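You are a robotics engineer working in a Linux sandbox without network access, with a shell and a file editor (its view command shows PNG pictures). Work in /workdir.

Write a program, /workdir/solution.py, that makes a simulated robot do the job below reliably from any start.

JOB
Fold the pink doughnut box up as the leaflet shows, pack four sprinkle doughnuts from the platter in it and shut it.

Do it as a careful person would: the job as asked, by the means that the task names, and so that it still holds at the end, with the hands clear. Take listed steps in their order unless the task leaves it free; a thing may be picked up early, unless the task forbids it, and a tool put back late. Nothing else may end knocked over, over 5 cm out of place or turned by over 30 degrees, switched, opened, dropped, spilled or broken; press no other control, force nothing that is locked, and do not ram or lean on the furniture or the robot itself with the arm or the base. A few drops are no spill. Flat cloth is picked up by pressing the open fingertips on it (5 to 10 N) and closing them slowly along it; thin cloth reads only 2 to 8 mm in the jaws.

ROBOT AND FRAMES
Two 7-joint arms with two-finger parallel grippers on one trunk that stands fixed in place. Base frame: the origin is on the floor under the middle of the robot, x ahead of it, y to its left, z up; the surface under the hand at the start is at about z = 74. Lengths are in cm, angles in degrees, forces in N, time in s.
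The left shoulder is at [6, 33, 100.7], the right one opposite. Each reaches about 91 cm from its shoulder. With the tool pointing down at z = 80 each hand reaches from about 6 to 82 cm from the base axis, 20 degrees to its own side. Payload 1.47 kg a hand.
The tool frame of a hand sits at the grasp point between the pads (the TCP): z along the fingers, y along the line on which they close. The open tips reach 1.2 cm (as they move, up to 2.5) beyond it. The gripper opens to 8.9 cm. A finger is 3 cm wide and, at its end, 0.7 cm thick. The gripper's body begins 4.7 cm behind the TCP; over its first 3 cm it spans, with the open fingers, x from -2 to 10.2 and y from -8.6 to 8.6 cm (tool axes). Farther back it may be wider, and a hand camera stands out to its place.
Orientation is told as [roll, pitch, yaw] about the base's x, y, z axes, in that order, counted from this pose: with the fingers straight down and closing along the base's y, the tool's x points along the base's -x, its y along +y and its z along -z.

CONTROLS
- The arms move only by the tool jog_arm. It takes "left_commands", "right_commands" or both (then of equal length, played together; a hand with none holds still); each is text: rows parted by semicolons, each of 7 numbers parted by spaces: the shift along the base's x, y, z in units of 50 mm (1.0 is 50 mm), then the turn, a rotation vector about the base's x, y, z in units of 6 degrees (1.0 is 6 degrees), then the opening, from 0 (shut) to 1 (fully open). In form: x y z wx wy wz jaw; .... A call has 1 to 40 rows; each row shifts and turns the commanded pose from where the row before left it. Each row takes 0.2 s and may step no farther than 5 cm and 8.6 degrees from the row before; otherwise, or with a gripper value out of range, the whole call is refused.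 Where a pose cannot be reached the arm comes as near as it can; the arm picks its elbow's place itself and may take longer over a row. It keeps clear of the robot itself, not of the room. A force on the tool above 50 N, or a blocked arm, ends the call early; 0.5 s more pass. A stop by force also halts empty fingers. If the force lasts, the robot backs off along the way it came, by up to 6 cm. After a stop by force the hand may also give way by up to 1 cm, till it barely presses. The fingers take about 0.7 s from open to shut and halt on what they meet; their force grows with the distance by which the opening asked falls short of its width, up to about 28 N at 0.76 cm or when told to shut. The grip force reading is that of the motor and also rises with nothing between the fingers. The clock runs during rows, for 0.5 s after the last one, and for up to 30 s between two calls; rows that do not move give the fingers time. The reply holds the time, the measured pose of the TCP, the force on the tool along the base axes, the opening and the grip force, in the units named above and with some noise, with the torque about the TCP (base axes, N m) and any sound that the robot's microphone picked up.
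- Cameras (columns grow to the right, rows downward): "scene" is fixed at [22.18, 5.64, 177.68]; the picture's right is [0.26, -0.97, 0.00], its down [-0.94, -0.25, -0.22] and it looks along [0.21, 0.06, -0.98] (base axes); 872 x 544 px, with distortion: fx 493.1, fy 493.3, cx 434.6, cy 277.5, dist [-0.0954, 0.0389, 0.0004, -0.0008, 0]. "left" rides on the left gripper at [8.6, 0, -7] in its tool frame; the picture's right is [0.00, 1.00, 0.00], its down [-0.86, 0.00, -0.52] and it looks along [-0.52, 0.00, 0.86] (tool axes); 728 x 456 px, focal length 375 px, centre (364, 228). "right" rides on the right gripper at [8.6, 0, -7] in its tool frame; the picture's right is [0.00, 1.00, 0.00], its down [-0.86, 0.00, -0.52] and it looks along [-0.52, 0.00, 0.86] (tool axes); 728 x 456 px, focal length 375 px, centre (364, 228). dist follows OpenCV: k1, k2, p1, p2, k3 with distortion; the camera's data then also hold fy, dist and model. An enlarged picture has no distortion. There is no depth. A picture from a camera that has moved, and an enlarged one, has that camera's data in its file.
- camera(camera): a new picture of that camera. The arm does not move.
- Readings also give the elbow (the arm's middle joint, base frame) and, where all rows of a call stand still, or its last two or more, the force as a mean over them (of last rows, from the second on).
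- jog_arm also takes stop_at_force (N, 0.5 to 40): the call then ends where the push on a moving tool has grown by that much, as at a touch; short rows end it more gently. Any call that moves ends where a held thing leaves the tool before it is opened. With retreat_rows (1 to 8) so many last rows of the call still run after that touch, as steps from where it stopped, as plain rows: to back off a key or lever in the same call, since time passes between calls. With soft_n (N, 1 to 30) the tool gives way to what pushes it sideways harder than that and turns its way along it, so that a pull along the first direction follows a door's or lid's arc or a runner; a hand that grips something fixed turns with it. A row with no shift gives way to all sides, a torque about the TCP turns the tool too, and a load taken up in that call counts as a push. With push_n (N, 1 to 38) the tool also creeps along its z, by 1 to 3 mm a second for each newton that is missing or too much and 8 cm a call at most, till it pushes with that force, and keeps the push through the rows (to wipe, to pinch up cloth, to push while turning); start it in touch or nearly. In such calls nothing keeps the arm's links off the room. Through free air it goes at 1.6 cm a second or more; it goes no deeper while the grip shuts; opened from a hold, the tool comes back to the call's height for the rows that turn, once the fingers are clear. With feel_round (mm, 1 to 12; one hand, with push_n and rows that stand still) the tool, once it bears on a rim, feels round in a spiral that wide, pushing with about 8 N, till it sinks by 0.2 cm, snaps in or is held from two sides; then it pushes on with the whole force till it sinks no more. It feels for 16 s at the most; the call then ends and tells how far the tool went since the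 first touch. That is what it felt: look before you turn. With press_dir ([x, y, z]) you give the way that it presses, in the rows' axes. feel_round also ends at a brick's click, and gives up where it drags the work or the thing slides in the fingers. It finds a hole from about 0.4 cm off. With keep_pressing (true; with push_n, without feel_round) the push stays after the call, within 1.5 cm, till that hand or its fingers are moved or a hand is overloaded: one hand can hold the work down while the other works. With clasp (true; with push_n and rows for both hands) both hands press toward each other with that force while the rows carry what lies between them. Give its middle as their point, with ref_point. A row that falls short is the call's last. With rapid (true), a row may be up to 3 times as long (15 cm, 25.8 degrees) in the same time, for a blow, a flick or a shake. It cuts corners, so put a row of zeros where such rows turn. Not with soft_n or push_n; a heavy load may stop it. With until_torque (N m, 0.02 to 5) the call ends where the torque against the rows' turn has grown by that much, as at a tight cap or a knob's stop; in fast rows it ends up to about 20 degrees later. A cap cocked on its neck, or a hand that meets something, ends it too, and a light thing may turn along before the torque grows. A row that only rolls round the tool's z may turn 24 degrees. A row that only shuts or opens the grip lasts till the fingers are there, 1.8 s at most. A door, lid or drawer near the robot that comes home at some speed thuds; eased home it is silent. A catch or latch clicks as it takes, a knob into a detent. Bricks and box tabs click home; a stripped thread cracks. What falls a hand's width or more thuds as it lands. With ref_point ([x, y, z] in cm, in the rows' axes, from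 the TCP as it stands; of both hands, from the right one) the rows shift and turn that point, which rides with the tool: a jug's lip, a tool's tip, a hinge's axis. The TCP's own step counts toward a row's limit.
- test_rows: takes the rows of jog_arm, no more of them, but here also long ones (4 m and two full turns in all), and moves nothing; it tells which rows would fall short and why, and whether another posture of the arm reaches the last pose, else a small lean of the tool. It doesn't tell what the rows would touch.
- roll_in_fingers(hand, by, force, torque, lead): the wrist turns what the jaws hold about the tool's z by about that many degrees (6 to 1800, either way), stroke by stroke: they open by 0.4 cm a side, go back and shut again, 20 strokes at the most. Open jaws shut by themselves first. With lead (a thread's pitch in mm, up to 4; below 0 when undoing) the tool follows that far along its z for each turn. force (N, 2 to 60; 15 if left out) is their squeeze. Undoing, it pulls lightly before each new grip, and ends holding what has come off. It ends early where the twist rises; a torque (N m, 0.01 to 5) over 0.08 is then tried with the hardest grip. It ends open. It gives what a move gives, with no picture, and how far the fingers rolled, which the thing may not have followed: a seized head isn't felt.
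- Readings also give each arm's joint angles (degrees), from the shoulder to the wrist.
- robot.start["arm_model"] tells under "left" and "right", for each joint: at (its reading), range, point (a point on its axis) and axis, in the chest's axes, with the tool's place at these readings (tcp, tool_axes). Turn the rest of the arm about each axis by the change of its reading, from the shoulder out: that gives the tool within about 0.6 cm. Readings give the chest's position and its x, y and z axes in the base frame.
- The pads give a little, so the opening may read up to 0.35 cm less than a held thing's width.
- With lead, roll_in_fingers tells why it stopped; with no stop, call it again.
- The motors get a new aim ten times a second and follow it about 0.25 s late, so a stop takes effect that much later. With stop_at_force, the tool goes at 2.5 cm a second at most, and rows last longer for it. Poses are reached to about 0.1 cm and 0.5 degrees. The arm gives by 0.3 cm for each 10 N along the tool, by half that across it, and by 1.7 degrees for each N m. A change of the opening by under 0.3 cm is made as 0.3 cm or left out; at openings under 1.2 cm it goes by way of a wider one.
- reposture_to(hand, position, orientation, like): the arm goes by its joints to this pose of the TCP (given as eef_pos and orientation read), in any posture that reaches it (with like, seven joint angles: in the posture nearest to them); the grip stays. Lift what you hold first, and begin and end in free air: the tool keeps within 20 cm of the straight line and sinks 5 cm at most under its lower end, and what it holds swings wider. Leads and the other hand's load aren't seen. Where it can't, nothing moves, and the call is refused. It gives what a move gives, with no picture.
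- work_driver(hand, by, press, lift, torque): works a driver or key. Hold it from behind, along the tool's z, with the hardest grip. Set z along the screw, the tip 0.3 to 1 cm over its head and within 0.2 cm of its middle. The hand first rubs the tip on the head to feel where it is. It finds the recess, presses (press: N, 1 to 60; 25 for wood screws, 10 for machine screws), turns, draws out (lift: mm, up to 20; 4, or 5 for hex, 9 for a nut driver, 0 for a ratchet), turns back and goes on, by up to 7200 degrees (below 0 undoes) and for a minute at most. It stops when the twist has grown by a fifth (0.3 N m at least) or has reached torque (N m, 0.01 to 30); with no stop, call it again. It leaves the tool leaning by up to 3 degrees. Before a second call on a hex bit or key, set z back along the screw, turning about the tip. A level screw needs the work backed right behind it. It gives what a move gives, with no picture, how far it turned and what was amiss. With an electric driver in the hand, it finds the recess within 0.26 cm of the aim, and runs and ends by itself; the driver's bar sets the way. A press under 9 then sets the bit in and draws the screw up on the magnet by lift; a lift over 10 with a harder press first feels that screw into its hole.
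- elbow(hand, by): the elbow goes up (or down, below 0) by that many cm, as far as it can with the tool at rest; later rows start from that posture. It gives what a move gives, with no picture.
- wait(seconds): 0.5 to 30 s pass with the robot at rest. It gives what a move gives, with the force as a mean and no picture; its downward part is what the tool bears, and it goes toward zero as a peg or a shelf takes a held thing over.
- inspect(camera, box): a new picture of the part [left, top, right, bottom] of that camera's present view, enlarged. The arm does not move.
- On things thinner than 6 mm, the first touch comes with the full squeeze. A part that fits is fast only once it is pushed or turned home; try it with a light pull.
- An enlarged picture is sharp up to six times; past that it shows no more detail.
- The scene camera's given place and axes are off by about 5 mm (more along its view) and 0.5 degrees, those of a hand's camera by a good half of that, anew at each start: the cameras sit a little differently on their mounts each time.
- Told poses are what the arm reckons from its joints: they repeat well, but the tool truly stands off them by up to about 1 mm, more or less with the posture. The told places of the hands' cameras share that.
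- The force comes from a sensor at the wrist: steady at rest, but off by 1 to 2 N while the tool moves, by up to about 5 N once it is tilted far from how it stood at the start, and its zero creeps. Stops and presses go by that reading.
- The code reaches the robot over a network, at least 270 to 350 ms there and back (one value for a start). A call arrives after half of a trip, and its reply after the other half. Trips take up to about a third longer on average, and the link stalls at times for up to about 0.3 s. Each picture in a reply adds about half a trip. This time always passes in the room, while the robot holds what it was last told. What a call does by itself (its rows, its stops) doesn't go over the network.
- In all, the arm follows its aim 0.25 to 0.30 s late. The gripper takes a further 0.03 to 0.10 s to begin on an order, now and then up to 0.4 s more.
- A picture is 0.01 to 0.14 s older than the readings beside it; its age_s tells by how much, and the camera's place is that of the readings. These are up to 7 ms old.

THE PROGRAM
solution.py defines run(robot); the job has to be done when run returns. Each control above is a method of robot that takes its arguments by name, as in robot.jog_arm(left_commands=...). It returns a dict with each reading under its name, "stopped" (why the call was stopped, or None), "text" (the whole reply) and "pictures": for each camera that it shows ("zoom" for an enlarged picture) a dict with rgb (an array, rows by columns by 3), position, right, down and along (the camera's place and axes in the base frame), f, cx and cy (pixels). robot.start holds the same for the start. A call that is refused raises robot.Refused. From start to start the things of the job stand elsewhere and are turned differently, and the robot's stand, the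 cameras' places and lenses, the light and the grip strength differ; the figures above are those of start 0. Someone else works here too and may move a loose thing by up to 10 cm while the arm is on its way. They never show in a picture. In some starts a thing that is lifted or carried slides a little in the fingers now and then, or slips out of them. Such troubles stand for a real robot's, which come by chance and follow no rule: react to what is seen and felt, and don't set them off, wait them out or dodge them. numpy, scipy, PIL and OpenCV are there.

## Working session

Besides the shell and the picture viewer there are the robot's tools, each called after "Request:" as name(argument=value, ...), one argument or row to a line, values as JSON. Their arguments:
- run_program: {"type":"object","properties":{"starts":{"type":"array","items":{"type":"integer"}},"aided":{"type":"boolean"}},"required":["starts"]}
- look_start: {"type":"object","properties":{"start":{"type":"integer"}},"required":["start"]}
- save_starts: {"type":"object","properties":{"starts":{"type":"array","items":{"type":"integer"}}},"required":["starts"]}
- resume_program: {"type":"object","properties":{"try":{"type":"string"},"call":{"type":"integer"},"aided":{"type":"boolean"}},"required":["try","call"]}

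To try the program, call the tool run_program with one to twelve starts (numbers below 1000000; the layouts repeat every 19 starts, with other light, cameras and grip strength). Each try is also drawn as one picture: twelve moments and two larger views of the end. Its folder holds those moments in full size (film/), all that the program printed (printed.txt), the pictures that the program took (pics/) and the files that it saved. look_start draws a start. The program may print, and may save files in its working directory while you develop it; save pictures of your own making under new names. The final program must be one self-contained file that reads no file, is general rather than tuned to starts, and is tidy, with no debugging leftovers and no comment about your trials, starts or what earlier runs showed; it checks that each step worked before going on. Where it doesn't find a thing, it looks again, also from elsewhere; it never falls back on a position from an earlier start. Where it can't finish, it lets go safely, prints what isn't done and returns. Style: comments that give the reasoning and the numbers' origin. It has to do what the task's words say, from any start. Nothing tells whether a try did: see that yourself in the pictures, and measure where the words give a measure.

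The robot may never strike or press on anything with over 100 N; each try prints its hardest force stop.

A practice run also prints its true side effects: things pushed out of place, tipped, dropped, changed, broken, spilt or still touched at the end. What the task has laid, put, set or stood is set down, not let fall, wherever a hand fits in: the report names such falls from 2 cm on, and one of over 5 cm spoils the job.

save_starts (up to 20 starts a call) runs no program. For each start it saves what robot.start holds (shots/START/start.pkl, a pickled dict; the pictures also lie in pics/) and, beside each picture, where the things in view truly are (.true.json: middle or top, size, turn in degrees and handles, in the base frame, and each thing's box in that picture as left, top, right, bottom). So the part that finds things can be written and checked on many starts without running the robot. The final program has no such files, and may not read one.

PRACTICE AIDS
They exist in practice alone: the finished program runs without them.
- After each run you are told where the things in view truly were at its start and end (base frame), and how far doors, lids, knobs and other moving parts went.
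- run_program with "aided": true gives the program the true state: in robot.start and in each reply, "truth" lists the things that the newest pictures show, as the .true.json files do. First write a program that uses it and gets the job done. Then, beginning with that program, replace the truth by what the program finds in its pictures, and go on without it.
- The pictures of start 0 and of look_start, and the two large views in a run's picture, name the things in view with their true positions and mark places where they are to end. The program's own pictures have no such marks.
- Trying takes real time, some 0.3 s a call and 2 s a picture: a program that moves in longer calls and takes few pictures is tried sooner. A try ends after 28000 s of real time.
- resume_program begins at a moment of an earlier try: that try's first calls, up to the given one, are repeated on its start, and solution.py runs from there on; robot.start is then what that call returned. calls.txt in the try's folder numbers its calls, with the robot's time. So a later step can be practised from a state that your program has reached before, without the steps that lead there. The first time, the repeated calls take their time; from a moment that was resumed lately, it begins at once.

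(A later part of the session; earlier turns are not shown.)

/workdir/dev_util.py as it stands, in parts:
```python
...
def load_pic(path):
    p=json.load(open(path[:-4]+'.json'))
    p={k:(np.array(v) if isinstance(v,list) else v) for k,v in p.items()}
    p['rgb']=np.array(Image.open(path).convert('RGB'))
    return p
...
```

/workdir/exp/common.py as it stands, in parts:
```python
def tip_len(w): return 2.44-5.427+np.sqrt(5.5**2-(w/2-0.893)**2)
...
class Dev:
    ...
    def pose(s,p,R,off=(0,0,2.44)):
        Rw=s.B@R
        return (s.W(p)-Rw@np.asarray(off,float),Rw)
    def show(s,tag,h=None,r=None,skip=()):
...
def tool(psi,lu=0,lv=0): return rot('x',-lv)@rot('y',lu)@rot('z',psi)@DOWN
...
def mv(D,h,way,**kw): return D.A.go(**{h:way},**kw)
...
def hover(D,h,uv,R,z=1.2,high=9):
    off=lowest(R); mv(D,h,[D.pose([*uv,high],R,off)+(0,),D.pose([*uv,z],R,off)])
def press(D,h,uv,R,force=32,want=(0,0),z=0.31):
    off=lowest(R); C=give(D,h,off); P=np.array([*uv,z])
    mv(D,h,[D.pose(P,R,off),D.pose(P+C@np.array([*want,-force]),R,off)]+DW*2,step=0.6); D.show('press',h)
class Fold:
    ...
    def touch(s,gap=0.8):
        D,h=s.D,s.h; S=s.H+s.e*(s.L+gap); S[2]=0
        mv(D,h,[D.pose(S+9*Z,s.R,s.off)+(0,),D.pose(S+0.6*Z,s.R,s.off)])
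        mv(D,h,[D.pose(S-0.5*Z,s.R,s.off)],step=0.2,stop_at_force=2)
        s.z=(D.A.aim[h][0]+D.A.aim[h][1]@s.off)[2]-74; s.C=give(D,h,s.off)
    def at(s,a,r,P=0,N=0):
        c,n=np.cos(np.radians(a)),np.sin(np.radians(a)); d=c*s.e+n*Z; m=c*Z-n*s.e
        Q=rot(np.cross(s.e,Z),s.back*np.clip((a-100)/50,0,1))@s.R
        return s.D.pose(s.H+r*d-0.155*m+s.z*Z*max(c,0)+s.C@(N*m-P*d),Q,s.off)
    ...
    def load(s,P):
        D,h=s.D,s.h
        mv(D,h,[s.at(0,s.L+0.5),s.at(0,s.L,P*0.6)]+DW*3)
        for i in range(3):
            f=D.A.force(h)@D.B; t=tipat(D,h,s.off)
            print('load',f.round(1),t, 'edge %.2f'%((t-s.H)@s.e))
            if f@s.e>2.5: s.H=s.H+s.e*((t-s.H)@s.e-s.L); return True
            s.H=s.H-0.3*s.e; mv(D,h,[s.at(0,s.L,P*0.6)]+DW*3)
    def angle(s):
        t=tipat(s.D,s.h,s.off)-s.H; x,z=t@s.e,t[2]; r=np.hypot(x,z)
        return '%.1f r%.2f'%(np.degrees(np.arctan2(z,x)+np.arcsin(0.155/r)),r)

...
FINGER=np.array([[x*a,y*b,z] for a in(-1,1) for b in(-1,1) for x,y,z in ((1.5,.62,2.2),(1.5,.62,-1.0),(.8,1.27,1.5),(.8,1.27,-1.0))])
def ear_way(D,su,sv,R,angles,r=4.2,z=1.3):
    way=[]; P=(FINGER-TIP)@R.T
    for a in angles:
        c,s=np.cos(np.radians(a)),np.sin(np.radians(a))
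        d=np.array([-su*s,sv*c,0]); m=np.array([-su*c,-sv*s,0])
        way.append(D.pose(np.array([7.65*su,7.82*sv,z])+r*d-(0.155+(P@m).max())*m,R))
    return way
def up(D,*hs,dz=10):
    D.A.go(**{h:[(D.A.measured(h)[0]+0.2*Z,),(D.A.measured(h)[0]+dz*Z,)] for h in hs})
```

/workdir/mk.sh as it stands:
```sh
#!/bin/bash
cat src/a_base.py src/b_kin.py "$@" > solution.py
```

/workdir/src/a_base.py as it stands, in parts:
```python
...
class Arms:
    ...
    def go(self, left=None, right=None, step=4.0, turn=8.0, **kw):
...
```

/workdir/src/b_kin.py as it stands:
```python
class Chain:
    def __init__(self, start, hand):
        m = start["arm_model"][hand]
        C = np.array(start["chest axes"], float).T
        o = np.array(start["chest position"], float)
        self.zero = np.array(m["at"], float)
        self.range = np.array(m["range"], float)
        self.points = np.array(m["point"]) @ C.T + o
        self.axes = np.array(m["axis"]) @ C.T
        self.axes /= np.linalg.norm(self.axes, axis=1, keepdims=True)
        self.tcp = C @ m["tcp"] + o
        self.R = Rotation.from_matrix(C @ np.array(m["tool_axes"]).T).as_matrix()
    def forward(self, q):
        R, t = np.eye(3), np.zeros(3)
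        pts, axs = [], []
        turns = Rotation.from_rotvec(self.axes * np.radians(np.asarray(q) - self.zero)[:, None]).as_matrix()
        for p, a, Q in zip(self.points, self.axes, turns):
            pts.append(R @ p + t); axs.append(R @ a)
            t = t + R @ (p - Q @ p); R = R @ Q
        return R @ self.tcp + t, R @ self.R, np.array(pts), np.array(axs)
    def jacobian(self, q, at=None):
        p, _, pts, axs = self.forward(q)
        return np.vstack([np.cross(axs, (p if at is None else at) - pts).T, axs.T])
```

```bash
cd /workdir && cat runs/021_start3/printed.txt | cut -c1-200; cat runs/022_start3/printed.txt | cut -c1-200
cat > exp/e16.py <<'EOF'
def run(robot):
    D=Dev(robot); A=D.A
    sv,hh,wh,RH,hv=-1,'left','right',tool(90,0,20),18
    RW=tool(90*sv,0,5*sv)
    hover(D,hh,(0,hv),RH); press(D,hh,(0,hv),RH,20)
    for su in (-1,1):
        w=ear_way(D,su,sv,RW,[40])[0]
        mv(D,wh,[(w[0]+7*Z,w[1]),w])
        for top in (160,170):
            mv(D,wh,ear_way(D,su,sv,RW,list(range(80,top,15))+[top])+DW*2); D.show('e%d'%top,wh)
            mv(D,wh,ear_way(D,su,sv,RW,list(range(top,45,-15)))); D.show('off')
        up(D,wh,dz=8)
    for su in (-1,1):
        P=lambda u,z: D.pose([su*u,-4,z],RW)
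        mv(D,wh,[P(10.5,9),P(10.5,4.3)])
        for u in (8.3,8.0):
            mv(D,wh,[P(u,4.3)]+DW*2,step=1); D.show('push %.1f'%u,wh)
            mv(D,wh,[P(9.5,4.3)],step=1); D.show('off')
        mv(D,wh,[P(10.5,9)])
    up(D,hh)
EOF
./mk.sh exp/common.py exp/e16.py
```

```text
press r tcp[-4.51  0.73  2.8 ] F[ 0.6  3.9 24.2] w0.00 box[0.  0.  0.1] y9 t0  
lift (np.float64(140.0), np.float64(4.53)) l tcp[ 5.46 -0.5   5.77] F[3.1 0.5 5.4] w0.00 box[-0.2 -0.1  0.1] y9 t0 RS136 RFE-3 RBE-3 
holder r tcp[-4.71  0.61  2.8 ] F[-3.8  1.6 26.4] w0.00 box[-0.2 -0.1  0.1] y9 t0 RS136 RFE-3 RBE-3 
[27.4, 19.3, -15.4, 124.0, 39.0, 47.8, -95.3] [77.8, 33.5, -20.7, 121.8, 4.3, 2.2, -38.3]
a150 (np.float64(145.9), np.float64(4.46)) l tcp[ 5.34 -0.46  5.31] F[ 4.2  1.1 10.1] w0.00 box[-0.2 -0.1  0.1] y9 t0 RS142 RFE-15 RBE-15 
off box[-0.2 -0.1  0.1] y9 t0 RS77 RFE-2 RBE-2 
a160 (np.float64(149.8), np.float64(4.36)) l tcp[ 5.25 -0.49  5.01] F[ 5.5  1.  16.7] w0.00 box[-0.2 -0.1  0.1] y9 t0 RS146 RFE-25 RBE-25 
off box[-0.2 -0.1  0.1] y9 t0 RS81 RFE-10 RBE-10 
a165 (np.float64(153.4), np.float64(4.32)) l tcp[ 5.15 -0.46  4.76] F[ 3.9  2.3 20.8] w0.00 box[-0.2 -0.1  0.1] y9 t0 RS150 RFE-37 RBE-37 
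off box[-0.2 -0.1  0.1] y9 t0 RS85 RFE-24 RBE-24 
a170 (np.float64(161.2), np.float64(4.21)) l tcp[ 5.01 -0.51  4.19] F[ 4.   1.7 16. ] w0.00 box[-0.2 -0.1  0.1] y9 t0 RS159 RFE-71 RBE-71 
off box[-0.2 -0.1  0.1] y9 t0 RS88 RFE-34 RBE-34 
up box[-0.3 -0.2  0.2] y9 t0 RS88 RFE-34 RBE-34 
press l tcp[2.89 0.01 2.78] F[ 3.4 -2.8 25.3] w0.00 box[0.  0.  0.1] y9 t0 RS88 RBE-34 RFE-34 
lift (np.float64(139.1), np.float64(5.27)) r tcp[-4.98  0.41  6.3 ] F[ 1.7 -0.4  8.5] w0.00 box[0.  0.  0.1] y9 t0 LS136 RS88 LBE-3 LFE-3 RBE-34 RFE-34 
holder l tcp[2.89 0.02 2.78] F[ 3.8 -2.7 25. ] w0.00 box[0.  0.  0.1] y9 t0 LS136 RS88 LBE-3 LFE-3 RBE-34 RFE-34 
[34.9, 17.5, -17.2, 133.3, 40.6, 35.0, -8.7] [68.7, 26.3, -11.7, 120.1, 40.8, 13.7, -80.0]
a150 (np.float64(146.1), np.float64(4.48)) r tcp[-5.32  0.46  5.3 ] F[-6.9 -2.6  9.4] w0.00 box[0.  0.  0.1] y9 t0 LS143 RS88 LBE-18 LFE-18 RBE-34 RFE-34 
off box[0.  0.  0.1] y9 t0 LS77 RS88 LBE-5 RBE-34 LFE-5 RFE-34 
a160 (np.float64(152.1), np.float64(4.43)) r tcp[-5.13  0.44  4.87] F[-10.7  -3.8  15.7] w0.00 box[0.  0.  0.1] y9 t0 LS149 RS88 LBE-35 LFE-35 RBE-34 RFE-34 
off box[0.  0.  0.1] y9 t0 LS82 RS88 LBE-20 LFE-20 RBE-34 RFE-34 
a165 (np.float64(160.2), np.float64(4.33)) r tcp[-4.94  0.49  4.29] F[-7.1 -0.4 10.7] w0.00 box[0.  0.  0.1] y9 t0 LS158 RS88 LBE-68 LFE-68 RBE-34 RFE-34 
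off box[0.  0.  0.1] y9 t0 LS87 RS88 LBE-33 LFE-33 RBE-34 RFE-34 
a170 (np.float64(161.8), np.float64(4.32)) r tcp[-4.93  0.48  4.16] F[-10.7  -3.5  16.3] w0.00 box[0.  0.  0.1] y9 t0 LS160 RS88 LBE-76 LFE-76 RBE-34 RFE-34 
off box[0.  0.  0.1] y9 t0 RS88 LS90 LBE-37 LFE-37 RBE-34 RFE-34 
up box[-0.2  0.   0.2] y9 t0 RS88 LS90 RBE-34 RFE-34 LBE-37 LFE-37 
press r tcp[ -0.   -12.6    3.05] F[ 0.1 -0.1 17.2] w0.00 box[0.  0.  0.2] y9 t0 LFE-37 RFE-34 LS90 RS88 LBE-37 RBE-34 
e95 box[0.  0.  0.2] y9 t0 LBE96 LFE-37 RFE-34 LS90 RBE-34 
e110 l tcp[-3.17  8.12  3.83] F[0.4 0.2 0.2] w0.00 box[0.  0.  0.2] y9 t0 LBE112 LS89 LFE-37 RFE-34 RBE-34 RS88 
off box[0.  0.  0.2] y9 t0 LBE58 LFE-37 RFE-34 LS88 
e130 l tcp[-3.41  6.55  3.82] F[0.4 0.2 0. ] w0.00 box[0.  0.  0.2] y9 t0 LBE131 LS87 RFE-34 LFE-37 RS88 RBE-34 
off box[0.  0.  0.2] y9 t0 LBE69 RFE-34 LFE-37 LS86 
e150 l tcp[-4.19  5.1   3.83] F[0.6 0.1 0. ] w0.00 box[0.  0.  0.2] y9 t0 LBE150 LS85 RFE-34 LFE-37 RS88 RBE-34 
off box[0.  0.  0.2] y9 t0 LBE79 RFE-34 LFE-37 LS84 
e95 box[0.  0.  0.2] y9 t0 RBE96 LBE79 RFE-34 LFE-37 RS90 
e150 l tcp[4.06 5.04 3.82] F[-0.4  0.1  0. ] w0.00 box[0.  0.  0.2] y9 t0 RBE147 RS86 LBE79 RFE-34 LFE-37 LS84 
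off box[0.  0.  0.2] y9 t0 RBE78 RFE-34 LFE-37 LBE79 
press l tcp[-0.14 17.43  3.07] F[-2.  -2.9 22.1] w0.00 box[0.  0.  0.2] y9 t0 LBE79 RBE78 
e95 box[0.  0.  0.2] y9 t0 LFE96 LBE79 LS90 RBE78 
e110 r tcp[-3.13 -8.23  3.71] F[ 0.3 -0.4 -0.1] w0.00 box[0.  0.  0.2] y9 t0 LFE110 LS88 LBE79 RBE78 
off box[0.  0.  0.2] y9 t0 LFE57 LBE79 RBE78 
e130 r tcp[-3.32 -6.58  3.76] F[ 0.5 -0.3  0.3] w0.00 box[0.  0.  0.2] y9 t0 LFE130 LS87 LBE79 RBE78 
off box[0.  0.  0.2] y9 t0 LFE68 LBE79 RBE78 
e150 r tcp[-4.17 -5.11  3.76] F[ 0.3 -0.4  0. ] w0.00 box[0.  0.  0.2] y9 t0 LFE148 LS85 LBE79 RBE78 
off box[0.  0.  0.2] y9 t0 LFE78 LBE79 RBE78 
e95 box[0.  0.  0.2] y9 t0 RFE97 LFE78 RS88 LBE79 
e150 r tcp[ 4.21 -5.08  3.79] F[ 0.  -0.5  0.2] w0.00 box[0.  0.  0.2] y9 t0 RFE149 RS85 LFE78 LBE79 RBE78 
off box[0.  0.  0.2] y9 t0 RFE78 LBE79 RBE78 LFE78 
```

Request:
resume_program(
  try="022_start3",
  call=64,
  aided=true,
)

```text
start 3: the program ran to its end; ended at 200 s after 27 calls; force stops 0; side effects: none; picture: runs/034_start3/film.png
truly, at the start (base frame, cm): pink doughnut box middle [44.5, 15.9, 74.1], turned 9.0 degrees; sprinkle doughnut middle [40.2, -16.9, 75.7], turned -81.0 degrees; pink doughnut box inside top [44.5, 16.1, 74.3], turned 9.0 degrees; sprinkle doughnut middle [50.7, -20.0, 75.7], turned -11.0 degrees; sprinkle doughnut middle [43.9, -23.6, 75.7], turned 59.0 degrees; sprinkle doughnut middle [47.1, -13.1, 75.7], turned -151.0 degrees; pink doughnut box front wall middle [46.2, 5.3, 74.1], turned to -0.0 degrees (shut 90.0, open 0.0); pink doughnut box wall top middle [46.7, 2.5, 74.1], turned to -0.0 degrees (shut 90.0, open 0.0); pink doughnut box left side middle [34.5, 14.3, 74.1], turned to -0.0 degrees (shut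 90.0, open 0.0); pink doughnut box right side middle [54.6, 17.5, 74.1], turned to -0.0 degrees (shut 90.0, open 0.0); pink doughnut box left front ear middle [36.1, 3.7, 74.1], turned to -0.0 degrees (shut 90.0, open 0.0); pink doughnut box right front ear middle [56.3, 6.9, 74.1], turned to -0.0 degrees (shut 90.0, open 0.0); pink doughnut box inner wall middle [47.1, -0.3, 74.1], turned to 0.0 degrees (shut 90.0, open 0.0); platter middle [45.5, -18.4, 74.9], turned -151.0 degrees; pink doughnut box back wall middle [42.9, 26.5, 74.1], turned to -0.0 degrees (shut 90.0, open 0.0); pink doughnut box left back ear middle [32.8, 24.9, 74.1], turned to 0.0 degrees (shut 90.0, open 0.0)
truly, at the end (base frame, cm): pink doughnut box middle [44.0, 15.6, 74.2], turned 9.0 degrees; pink doughnut box inside top [44.0, 15.8, 74.3], turned 9.0 degrees; sprinkle doughnut middle [50.7, -20.0, 75.7], turned -11.0 degrees; sprinkle doughnut middle [43.9, -23.6, 75.7], turned 59.0 degrees; pink doughnut box right side middle [52.0, 16.9, 76.7], turned to 79.4 degrees (shut 90.0, open 0.0); pink doughnut box right front ear middle [50.4, 8.8, 77.2], turned to 91.6 degrees (shut 90.0, open 0.0); pink doughnut box lid middle [40.7, 36.3, 74.1], turned to 0.0 degrees (shut 90.0, open 0.0); pink doughnut box right back ear middle [48.0, 24.8, 77.2], turned to 77.4 degrees (shut 90.0, open 0.0); pink doughnut box back wall middle [42.3, 26.2, 74.2], turned to -0.0 degrees (shut 90.0, open 0.0); pink doughnut box left back ear middle [38.0, 23.2, 76.6], turned to 79.2 degrees (shut 90.0, open 0.0); pink doughnut box right lid wing middle [49.7, 38.1, 74.2], turned to 0.1 degrees (shut 90.0, open 0.0); pink doughnut box left lid wing middle [31.6, 35.2, 74.2], turned to 0.1 degrees (shut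 90.0, open 0.0); pink doughnut box front wall middle [45.7, 5.1, 74.2], turned to 0.0 degrees (shut 90.0, open 0.0); pink doughnut box left front ear middle [40.6, 7.3, 76.6], turned to 92.0 degrees (shut 90.0, open 0.0); pink doughnut box wall top middle [46.1, 2.2, 74.2], turned to 0.3 degrees (shut 90.0, open 0.0); pink doughnut box lid flap middle [39.2, 45.9, 74.2], turned to 0.0 degrees (shut 90.0, open 0.0)
truly, parts that move: pink doughnut box front wall turns from 90 (shut) to 0 (open) degrees: -0 at the start, -0 to -0 on the way, 0 at the end; pink doughnut box wall top turns from 90 (shut) to 0 (open) degrees: -0 at the start, -0 to 0.3 on the way, 0.3 at the end; pink doughnut box left side turns from 90 (shut) to 0 (open) degrees: -0 at the start, -0 to 92 on the way, 91.1 at the end; pink doughnut box right side turns from 90 (shut) to 0 (open) degrees: -0 at the start, -0 to 92 on the way, 79.4 at the end; pink doughnut box left front ear turns from 90 (shut) to 0 (open) degrees: -0 at the start, -0 to 166.3 on the way, 92 at the end; pink doughnut box right front ear turns from 90 (shut) to 0 (open) degrees: -0 at the start, -0 to 164.7 on the way, 91.6 at the end; pink doughnut box inner wall turns from 90 (shut) to 0 (open) degrees: 0 at the start, 0 to 0 on the way, -0 at the end; pink doughnut box back wall turns from 90 (shut) to 0 (open) degrees: -0 at the start, -0 to 0.1 on the way, -0 at the end
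press l tcp[ 0.02 17.64  3.05] F[-2.1 -0.6 22.7] w0.00 box[0.  0.  0.2] y9 t0 RFE78 LBE79 RBE78 
e160 r tcp[-4.73 -4.64  3.82] F[ 0.6 -0.4  0. ] w0.00 box[0.  0.  0.2] y9 t0 LFE157 LS83 
off box[0.  0.  0.2] y9 t0 LFE86 
e170 r tcp[-5.44 -4.26  3.8 ] F[ 0.8 -0.2 -0.5] w0.00 box[0.  0.  0.2] y9 t0 LFE166 LS82 
off box[0.  0.  0.2] y9 t0 LFE92 
e160 r tcp[ 4.68 -4.64  3.73] F[ 0.  -0.5  0.1] w0.00 box[0.  0.  0.2] y9 t0 RFE156 RS82 
off box[0.  0.  0.2] y9 t0 RFE85 
e170 r tcp[ 5.39 -4.22  3.77] F[-0.3 -0.5  0.1] w0.00 box[0.  0.  0.2] y9 t0 RFE165 RS80 
off box[0.  0.  0.2] y9 t0 RFE92 
push 8.3 r tcp[-8.49 -4.26  6.7 ] F[-4.7 -2.2  1.7] w0.00 box[0.3 0.1 0.1] y10 t0 LS92 
off box[0.3 0.1 0.2] y10 t0 LS91 
push 8.0 r tcp[-8.23 -4.25  6.72] F[-4.5 -2.2  0.7] w0.00 box[0.6 0.  0.2] y10 t0 LS92 
off box[0.6 0.1 0.2] y10 t0 LS91 
push 8.3 r tcp[ 8.63 -4.39  6.95] F[ 5.2 -0.3  2.1] w0.00 box[0.3 0.1 0.1] y10 t0 RS92 
off box[0.3 0.1 0.1] y10 t0 RS82 
push 8.0 r tcp[ 8.38 -4.33  6.91] F[ 5.3 -0.2  1.7] w0.00 box[0.  0.  0.1] y9 t0 RS92 
off box[0.  0.  0.1] y9 t0 RS79
```

```bash
cd /workdir
cat > exp/e17.py <<'EOF'
def run(robot):
    D=Dev(robot); A=D.A
    RH=tool(270,0,15)
    F=Fold(D,'right',(-4.2,-8.15),(0,-1),11.0,tool(-180,-10,0),back=0)
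    RW=tool(-90,0,-5)
    A.go(left=[D.pose([0,8,14],RH)])
    hover(D,'left',(0,4),RH); press(D,'left',(0,4),RH,15)
    P=lambda u,z: D.pose([u,-5,z],RW)
    mv(D,'right',[P(11.5,9),P(11.5,2.5)])
    for u in (9.2,9.0,8.9):
        mv(D,'right',[P(u,2.5)]+DW*2,step=1); D.show('push %.1f'%u,'right')
    mv(D,'right',[P(11,2.5),P(11,9)],step=1); D.show('off')
    hover(D,'left',(0,4),RH,high=1.2)
    A.go(right=[D.pose([0,-19,14],F.R)])
    F.touch(); print('z',F.z); press(D,'left',(0,4),RH,28)
    L=F.L
    F.load(10); mv(D,'right',[F.at(0,L,8)]+[F.at(a,L,8,1) for a in (1,2,4,6)]+[F.at(6,L+0.8),F.at(0,L+0.8),F.at(0,L),F.at(0,L,10)]+DW*2); D.show('P','right'); way=[]
    for a in (1,2,3.5,5,7,9,11,13,15,17,19,21,24,27,30,33,36): way.append(F.at(a,L-0.1*min(1,a/18),10,1.5*min(1,a/18)))
    mv(D,'right',way); D.show('lift '+F.angle(),'right')
    if D.T['front wall']['now']<10: return
    mv(D,'right',[F.at(a,L-0.1-0.7*k,10*(1-k),2) for a,k in ((48,.25),(60,.5),(72,.75),(84,1),(95,1))]); D.show('up '+F.angle(),'right')
    def over(a,r=4.4):
        c,s=np.cos(np.radians(a)),np.sin(np.radians(a))
        H=np.array([-2,-8.15,5.265])+0.66*np.array([0,np.sin(np.radians(min(a,90))),np.cos(np.radians(min(a,90)))])
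        d=np.array([0,s,c]); m=np.array([0,c,-s]); R=tool(-180,-10,-15*np.clip(min(a/40,(150-a)/50),0,1))
        P=(FINGER[[0,2,4,6,8,10,12,14]]-TIP)@R.T
        P=P[P@d+r<5.3]
        return D.pose(H+r*d-(0.155+(P@m).max())*m+0.25*m,R)
    for a,r in ((30,3),(45,2.5),(60,2.5),(75,2.5),(90,2.5),(110,3),(130,4),(150,4.4),(165,4.4),(180,4.4)):
        mv(D,'right',[over(a-10,r),over(a,r)]+DW); D.show('o%d'%a,'right')
    robot.camera(camera='right')
EOF
./mk.sh exp/common.py exp/e17.py
```

```text
(no output)
```

Request:
resume_program(
  try="034_start3",
  call=27,
  aided=true,
)

```text
start 3: the program crashed; ended at 71 s after 4 calls; force stops 1, the hardest at 86 N; side effects: doughnut box is still touched; picture: runs/035_start3/film.png
truly, at the start (base frame, cm): pink doughnut box middle [44.5, 15.9, 74.1], turned 9.0 degrees; sprinkle doughnut middle [40.2, -16.9, 75.7], turned -81.0 degrees; pink doughnut box inside top [44.5, 16.1, 74.3], turned 9.0 degrees; sprinkle doughnut middle [50.7, -20.0, 75.7], turned -11.0 degrees; sprinkle doughnut middle [43.9, -23.6, 75.7], turned 59.0 degrees; sprinkle doughnut middle [47.1, -13.1, 75.7], turned -151.0 degrees; pink doughnut box front wall middle [46.2, 5.3, 74.1], turned to -0.0 degrees (shut 90.0, open 0.0); pink doughnut box wall top middle [46.7, 2.5, 74.1], turned to -0.0 degrees (shut 90.0, open 0.0); pink doughnut box left side middle [34.5, 14.3, 74.1], turned to -0.0 degrees (shut 90.0, open 0.0); pink doughnut box right side middle [54.6, 17.5, 74.1], turned to -0.0 degrees (shut 90.0, open 0.0); pink doughnut box left front ear middle [36.1, 3.7, 74.1], turned to -0.0 degrees (shut 90.0, open 0.0); pink doughnut box right front ear middle [56.3, 6.9, 74.1], turned to -0.0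 degrees (shut 90.0, open 0.0); pink doughnut box inner wall middle [47.1, -0.3, 74.1], turned to 0.0 degrees (shut 90.0, open 0.0); platter middle [45.5, -18.4, 74.9], turned -151.0 degrees; pink doughnut box back wall middle [42.9, 26.5, 74.1], turned to -0.0 degrees (shut 90.0, open 0.0); pink doughnut box left back ear middle [32.8, 24.9, 74.1], turned to 0.0 degrees (shut 90.0, open 0.0)
truly, at the end (base frame, cm): pink doughnut box middle [44.1, 16.4, 74.1], turned 11.0 degrees; sprinkle doughnut middle [40.2, -16.9, 75.7], turned -81.0 degrees; pink doughnut box inside top [44.1, 16.6, 74.3], turned 11.0 degrees; sprinkle doughnut middle [50.7, -20.0, 75.7], turned -11.0 degrees; sprinkle doughnut middle [43.9, -23.6, 75.7], turned 59.0 degrees; sprinkle doughnut middle [47.1, -13.1, 75.7], turned -151.0 degrees; pink doughnut box left side middle [36.3, 15.0, 76.7], turned to 82.2 degrees (shut 90.0, open 0.0); pink doughnut box right side middle [51.7, 17.8, 76.7], turned to 88.2 degrees (shut 90.0, open 0.0); pink doughnut box back wall middle [42.2, 27.0, 74.2], turned to 0.0 degrees (shut 90.0, open 0.0); pink doughnut box left front ear middle [37.2, 4.4, 76.5], turned to -20.2 degrees (shut 90.0, open 0.0); pink doughnut box right back ear middle [51.4, 28.1, 76.6], turned to -34.3 degrees (shut 90.0, open 0.0); pink doughnut box left back ear middle [33.4, 25.1, 76.5], turned to -20.1 degrees (shut 90.0, open 0.0); pink doughnut box front wall middle [46.1, 5.9, 74.2], turned to 0.0 degrees (shut 90.0, open 0.0); pink doughnut box wall top middle [46.6, 3.0, 74.2], turned to 0.0 degrees (shut 90.0, open 0.0); pink doughnut box right front ear middle [55.2, 8.1, 76.6], turned to -34.3 degrees (shut 90.0, open 0.0); pink doughnut box inner wall middle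 [47.1, 0.2, 74.2], turned to 0.0 degrees (shut 90.0, open 0.0)
truly, parts that move: pink doughnut box front wall turns from 90 (shut) to 0 (open) degrees: -0 at the start, -0 to -0 on the way, 0 at the end; pink doughnut box wall top turns from 90 (shut) to 0 (open) degrees: -0 at the start, -0 to -0 on the way, 0 at the end; pink doughnut box left side turns from 90 (shut) to 0 (open) degrees: -0 at the start, -0 to 149.4 on the way, 82.2 at the end; pink doughnut box right side turns from 90 (shut) to 0 (open) degrees: -0 at the start, -0 to 159.2 on the way, 88.2 at the end; pink doughnut box left front ear turns from 90 (shut) to 0 (open) degrees: -0 at the start, -35.2 to -0 on the way, -20.2 at the end; pink doughnut box right front ear turns from 90 (shut) to 0 (open) degrees: -0 at the start, -70.8 to -0 on the way, -34.3 at the end; pink doughnut box inner wall turns from 90 (shut) to 0 (open) degrees: 0 at the start, 0 to 0 on the way, 0 at the end; pink doughnut box back wall turns from 90 (shut) to 0 (open) degrees: -0 at the start, -0 to -0 on the way, 0 at the end
press l tcp[-0.11  3.31  3.03] F[-0.5 -2.5 14.4] w0.00 box[-0.1  0.8  0.1] y10 t0 LS82 RS88 LFE-20 LBE-20 RBE-34 RFE-34 stops so far: 1, the hardest at 86 N
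Traceback (most recent call last):
  File "solution.py", line 207, in run
    mv(D,'right',[P(11.5,9),P(11.5,2.5)])
    ~~^^^^^^^^^^^^^^^^^^^^^^^^^^^^^^^^^^^
  File "solution.py", line 137, in mv
    def mv(D,h,way,**kw): return D.A.go(**{h:way},**kw)
                                 ~~~~~~^^^^^^^^^^^^^^^^
  File "solution.py", line 75, in go
    raise RuntimeError([l for l in self.last["text"].split("\n") if "out of reach" in l])
RuntimeError: ['right hand out of reach, approached as far as the arm can: row 2 (row 2: the arm would meet the other arm; short by 1.9 cm and 1.0 degrees)']
```

```bash
cd /workdir && tail -3 runs/034_start3/calls.txt
python3 - <<'EOF'
s=open('exp/e17.py').read()
s=s.replace("""    A.go(left=[D.pose([0,8,14],RH)])
    hover(D,'left',(0,4),RH); press(D,'left',(0,4),RH,15)
""","""    R0=tool(90,0,20); hover(D,'left',(0,18),R0); press(D,'left',(0,18),R0,20)
""").replace("""    hover(D,'left',(0,4),RH,high=1.2)
    A.go(right=[D.pose([0,-19,14],F.R)])
""","""    A.go(right=[D.pose([0,-19,14],F.R)]); up(D,'left')
    A.go(left=[D.pose([0,18,14],RH)]); hover(D,'left',(0,4),RH)
""")
open('exp/e17.py','w').write(s)
EOF
./mk.sh exp/common.py exp/e17.py
```

```text
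89 197.3 s jog_arm
90 198.6 s jog_arm
91 200.2 s jog_arm
```

Request:
resume_program(
  try="034_start3",
  call=91,
  aided=true,
)

```text
start 3: the program ran to its end; ended at 261 s after 29 calls; force stops 0; side effects: doughnut box is still touched; doughnut box inner is still touched; picture: runs/036_start3/film.png
truly, at the start (base frame, cm): pink doughnut box middle [44.5, 15.9, 74.1], turned 9.0 degrees; sprinkle doughnut middle [40.2, -16.9, 75.7], turned -81.0 degrees; pink doughnut box inside top [44.5, 16.1, 74.3], turned 9.0 degrees; sprinkle doughnut middle [50.7, -20.0, 75.7], turned -11.0 degrees; sprinkle doughnut middle [43.9, -23.6, 75.7], turned 59.0 degrees; sprinkle doughnut middle [47.1, -13.1, 75.7], turned -151.0 degrees; pink doughnut box front wall middle [46.2, 5.3, 74.1], turned to -0.0 degrees (shut 90.0, open 0.0); pink doughnut box wall top middle [46.7, 2.5, 74.1], turned to -0.0 degrees (shut 90.0, open 0.0); pink doughnut box left side middle [34.5, 14.3, 74.1], turned to -0.0 degrees (shut 90.0, open 0.0); pink doughnut box right side middle [54.6, 17.5, 74.1], turned to -0.0 degrees (shut 90.0, open 0.0); pink doughnut box left front ear middle [36.1, 3.7, 74.1], turned to -0.0 degrees (shut 90.0, open 0.0); pink doughnut box right front ear middle [56.3, 6.9, 74.1], turned to -0.0 degrees (shut 90.0, open 0.0); pink doughnut box inner wall middle [47.1, -0.3, 74.1], turned to 0.0 degrees (shut 90.0, open 0.0); platter middle [45.5, -18.4, 74.9], turned -151.0 degrees; pink doughnut box back wall middle [42.9, 26.5, 74.1], turned to -0.0 degrees (shut 90.0, open 0.0); pink doughnut box left back ear middle [32.8, 24.9, 74.1], turned to 0.0 degrees (shut 90.0, open 0.0)
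truly, at the end (base frame, cm): pink doughnut box middle [43.9, 15.7, 74.1], turned 9.0 degrees; sprinkle doughnut middle [40.2, -16.9, 75.7], turned -81.0 degrees; pink doughnut box inside top [43.9, 15.9, 74.3], turned 9.0 degrees; sprinkle doughnut middle [50.7, -20.0, 75.7], turned -11.0 degrees; sprinkle doughnut middle [43.9, -23.6, 75.7], turned 59.0 degrees; sprinkle doughnut middle [47.1, -13.1, 75.7], turned -151.0 degrees; pink doughnut box inner wall middle [44.9, 9.1, 76.8], turned to 62.1 degrees (shut 90.0, open 0.0); pink doughnut box wall top middle [45.1, 7.9, 79.2], turned to 97.2 degrees (shut 90.0, open 0.0); pink doughnut box front wall middle [45.1, 7.6, 76.7], turned to 88.8 degrees (shut 90.0, open 0.0); pink doughnut box left back ear middle [37.9, 23.3, 76.7], turned to 79.2 degrees (shut 90.0, open 0.0); pink doughnut box right back ear middle [47.4, 24.8, 76.7], turned to 77.4 degrees (shut 90.0, open 0.0); pink doughnut box left side middle [36.4, 14.6, 76.7], turned to 90.9 degrees (shut 90.0, open 0.0); pink doughnut box back wall middle [42.3, 26.3, 74.2], turned to 0.0 degrees (shut 90.0, open 0.0); pink doughnut box right side middle [51.5, 16.9, 76.7], turned to 90.2 degrees (shut 90.0, open 0.0); pink doughnut box lid middle [40.8, 36.4, 74.2], turned to -0.0 degrees (shut 90.0, open 0.0); pink doughnut box left lid wing middle [31.7, 35.4, 74.2], turned to 0.1 degrees (shut 90.0, open 0.0)
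truly, parts that move: pink doughnut box front wall turns from 90 (shut) to 0 (open) degrees: -0 at the start, -0 to 90.6 on the way, 88.8 at the end; pink doughnut box wall top turns from 90 (shut) to 0 (open) degrees: -0 at the start, -0 to 98.4 on the way, 97.2 at the end; pink doughnut box left side turns from 90 (shut) to 0 (open) degrees: -0 at the start, -0 to 92 on the way, 90.9 at the end; pink doughnut box right side turns from 90 (shut) to 0 (open) degrees: -0 at the start, -0 to 92 on the way, 90.2 at the end; pink doughnut box left front ear turns from 90 (shut) to 0 (open) degrees: -0 at the start, -0 to 166.3 on the way, 89.6 at the end; pink doughnut box right front ear turns from 90 (shut) to 0 (open) degrees: -0 at the start, -0 to 164.7 on the way, 89.5 at the end; pink doughnut box inner wall turns from 90 (shut) to 0 (open) degrees: 0 at the start, 0 to 62.1 on the way, 62.1 at the end; pink doughnut box back wall turns from 90 (shut) to 0 (open) degrees: -0 at the start, -0 to 0.1 on the way, 0 at the end
press l tcp[ 0.04 17.56  3.05] F[-2.4 -0.8 23. ] w0.00 box[0.  0.  0.2] y9 t0 RS79 LBE79 RFE92 RBE77 LFE92 
push 9.2 r tcp[ 9.13 -5.23  4.96] F[ 0.1 -0.1  0.1] w0.00 box[0.  0.  0.2] y9 t0 RS90 
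push 9.0 r tcp[ 9.03 -5.21  4.96] F[ 3.6 -0.5 -0.3] w0.00 box[0.  0.  0.2] y9 t0 RS92 
push 8.9 r tcp[ 8.94 -5.21  5.07] F[ 4.3  0.2 -0.4] w0.00 box[-0.1  0.   0.2] y9 t0  
off box[-0.1  0.   0.2] y9 t0 RS89 
z 0.012788710436282713
press l tcp[-0.09  3.43  3.01] F[ 1.1 -2.  26.2] w0.00 box[-0.1  0.1  0.1] y9 t0 LS91 
load [-0.6 -4.6  0. ] [ -4.35 -19.03   0.06] edge 10.88
P r tcp[ -3.34 -19.52   2.67] F[-0.1 -9.4  0.1] w0.00 box[-0.1  0.1  0.1] y9 t0 IW1 WT1 
lift 37.1 r10.52 r tcp[ -3.39 -17.12   9.02] F[ 1.1 -3.4  0.7] w0.00 box[-0.1  0.1  0.1] y9 t0 IW12 WT13 FW25 
up 95.3 r10.31 r tcp[-3.27 -7.86 13.07] F[-0.3 -1.1 -0.3] w0.00 box[-0.1  0.2  0.1] y9 t0 IW6 WT7 FW88 
o30 r tcp[-2.34 -7.25 11.23] F[-0.1 -2.   2.9] w0.00 box[-0.1  0.2  0.1] y9 t0 IW13 WT16 FW91 
o45 r tcp[-2.28 -6.86 10.34] F[ 0.1 -1.3  4.1] w0.00 box[-0.1  0.2  0.1] y9 t0 WT30 
o60 r tcp[-2.28 -6.15  9.56] F[ 0.5 -1.3  3.7] w0.00 box[-0.1  0.2  0.1] y9 t0 WT48 
o75 r tcp[-2.28 -5.73  8.7 ] F[ 0.  -1.6  4.2] w0.00 box[-0.1  0.2  0.1] y9 t0 IW12 WT66 
o90 r tcp[-2.29 -5.62  8.07] F[ 1.  -0.3  3.9] w0.00 box[-0.1  0.2  0.1] y9 t0 IW10 WT80 
o110 r tcp[-2.28 -5.11  7.2 ] F[ 0.9 -1.2  4.6] w0.00 box[-0.1  0.2  0.1] y9 t0 WT97 RS90 
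o130 r tcp[-2.32 -4.37  5.78] F[0.2 0.9 4.5] w0.00 box[-0.1  0.2  0.1] y9 t0 IW30 WT98 RFE91 
o150 r tcp[-2.37 -4.54  4.55] F[-0.7  1.3  5. ] w0.00 box[-0.1  0.1  0.1] y9 t0 IW52 LFE91 RFE90 
o165 r tcp[-2.36 -4.82  4.37] F[0.1 5.9 6.7] w0.00 box[-0.1  0.1  0.1] y9 t0 IW59 LFE90 RFE90 
o180 r tcp[-2.37 -5.01  4.35] F[ 0.9 13.8 10.7] w0.00 box[-0.1  0.1  0.1] y9 t0 IW62 WT97 LFE90 FW89
```

```bash
cd /workdir && ls runs/036_start3/pics; tail -3 runs/036_start3/calls.txt; python3 -c "
from PIL import Image
import glob
f=sorted(glob.glob('runs/036_start3/pics/*.png'))[-1]
Image.open(f).resize((1456,912),Image.LANCZOS).save('v/t.png')"
```

```text
156_right.json
156_right.png
118 258.8 s jog_arm
119 260.3 s jog_arm
120 260.6 s camera
```

View /workdir/v/t.png

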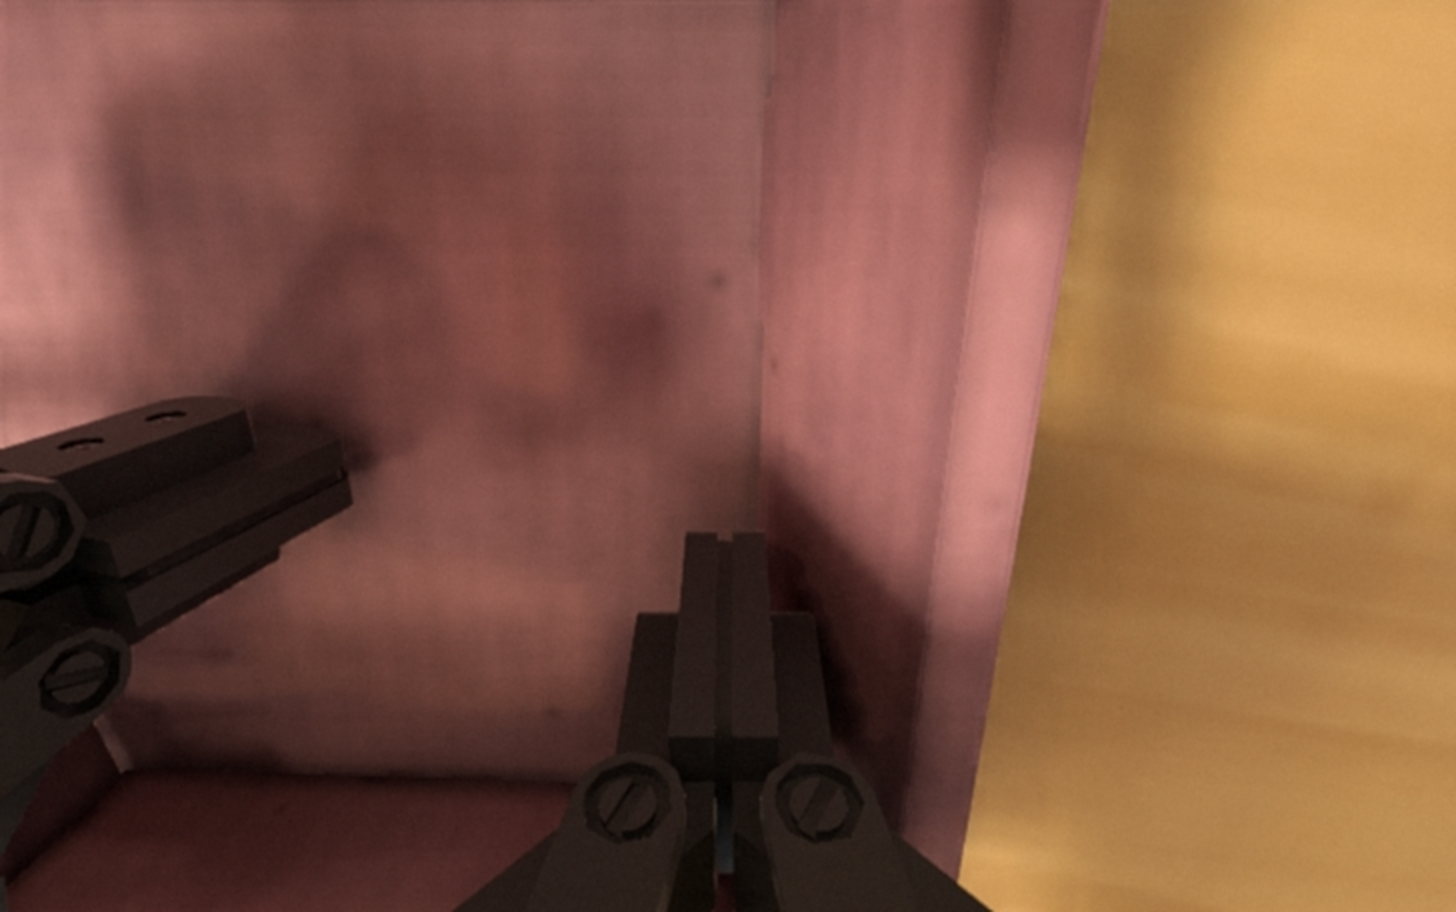

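```bash
cd /workdir && ls runs/0{21,22,28,29,30}_start3/pics runs/00[2-9]*/pics | head -60; python3 - <<'EOF'
from dev_util import *
import glob
from PIL import Image
a=Image.open('runs/036_start3/pics/156_right.png').crop((340,0,430,280)).resize((270,840),Image.LANCZOS)
a=np.array(a).astype(float); a=np.clip((a-a.mean())*3+128,0,255).astype(np.uint8)
p=load_pic(sorted(glob.glob('runs/022_start3/pics/*right.png'))[-1])
b=cv2.resize(p['rgb'],(1340,840))
Image.fromarray(np.hstack([a,b])).save('v/t.png')
EOF
```

```text
runs/002_start2/pics:
000_left.json
000_left.png
000_right.json
000_right.png
000_scene.json
000_scene.png
001_zoom.json
001_zoom.png
002_zoom.json
002_zoom.png
003_zoom.json
003_zoom.png
004_zoom.json
004_zoom.png
005_zoom.json
005_zoom.png
006_zoom.json
006_zoom.png
007_zoom.json
007_zoom.png
008_zoom.json
008_zoom.png
009_zoom.json
009_zoom.png

runs/003_start5/pics:
000_left.json
000_left.png
000_right.json
000_right.png
000_scene.json
000_scene.png
003_zoom.json
003_zoom.png
004_zoom.json
004_zoom.png
005_zoom.json
005_zoom.png
006_zoom.json
006_zoom.png
008_zoom.json
008_zoom.png
009_zoom.json
009_zoom.png
010_zoom.json
010_zoom.png
011_zoom.json
011_zoom.png
012_zoom.json
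012_zoom.png
013_zoom.json
013_zoom.png
014_zoom.json
014_zoom.png
015_zoom.json
015_zoom.png

runs/004_start4/pics:
000_left.json
```

View /workdir/v/t.png

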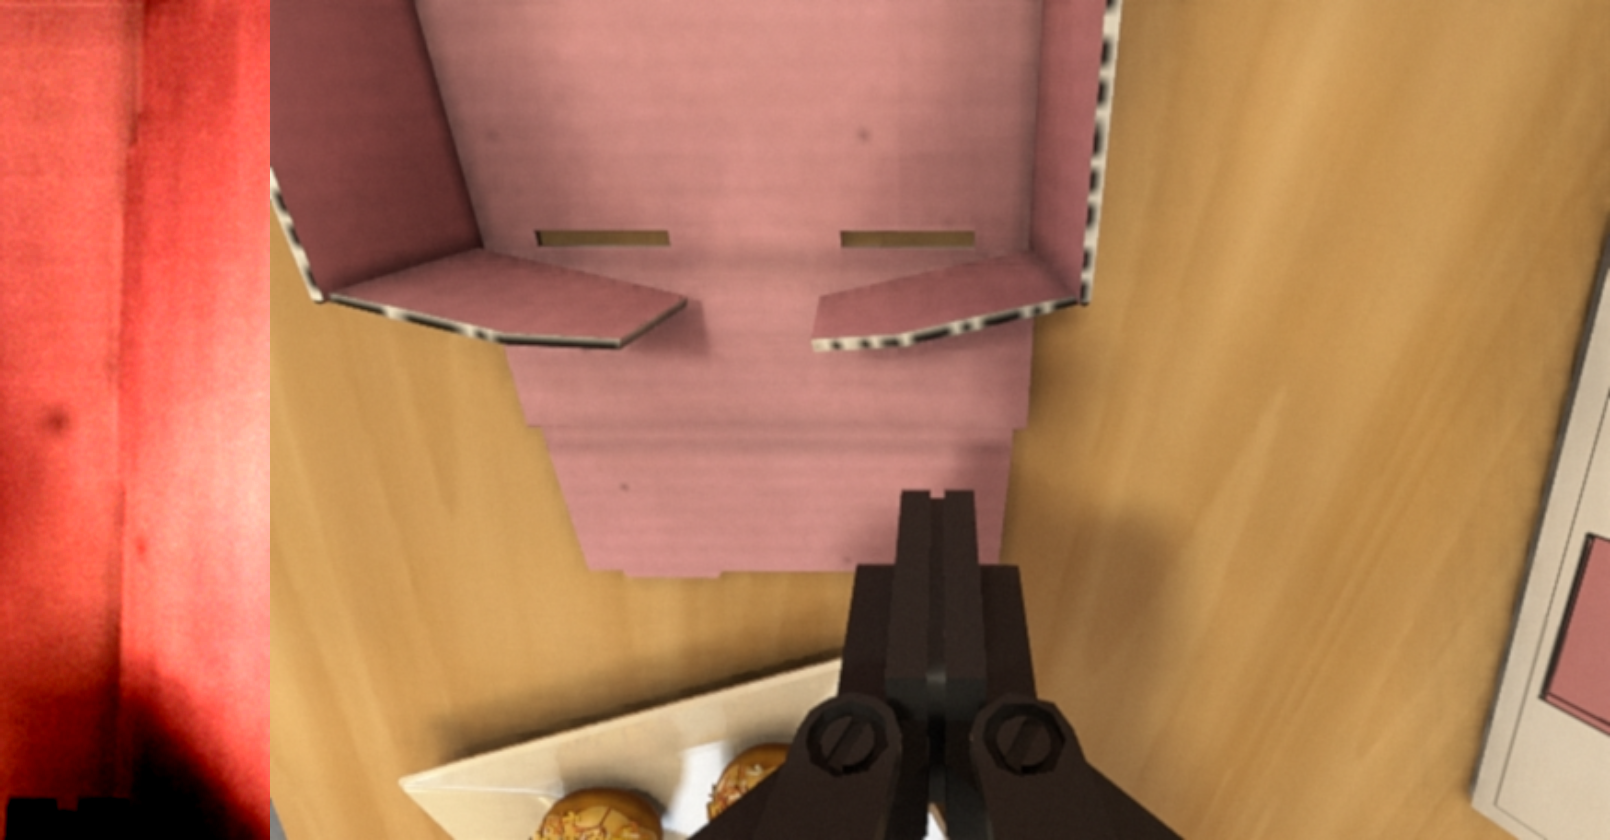

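```bash
cd /workdir
cat > exp/e18.py <<'EOF'
def run(robot):
    D=Dev(robot); A=D.A
    R=tool(-180); U=-1
    def si(vi,w,z): return D.pose([U,vi-w/2,z],R,(0,0,tip_len(w)))+(w/8.88,)
    def st(vo,w,z): return si(vo+w,w,z)
    mv(D,'right',[si(-5.0,0,7.0),si(-4.2,0,7.0)]+DW,step=1); D.show('a','right')
    mv(D,'right',[si(-4.2,w,7.0) for w in (1.3,2.1,3,3.8,4.6)]+DW*2,step=1); D.show('open','right')
    for a in ((-8.6,4.5,5.5),(-8.4,4.4,4),(-8.35,4.2,2.5),(-8.35,3.7,1.3),(-8.35,3.2,0.7),(-8.35,2.7,0.9),(-8.35,2.2,1.2),(-8.35,1.7,1.5),(-8.35,1.3,1.8),(-8.35,0.9,1.9)):
        mv(D,'right',[st(*a)]+DW*3,step=0.7); D.show('%s g%.0f'%(a,A.last['right_finger_force']),'right')
    robot.camera(camera='right')
EOF
./mk.sh exp/common.py exp/e18.py
```

```text
(no output)
```

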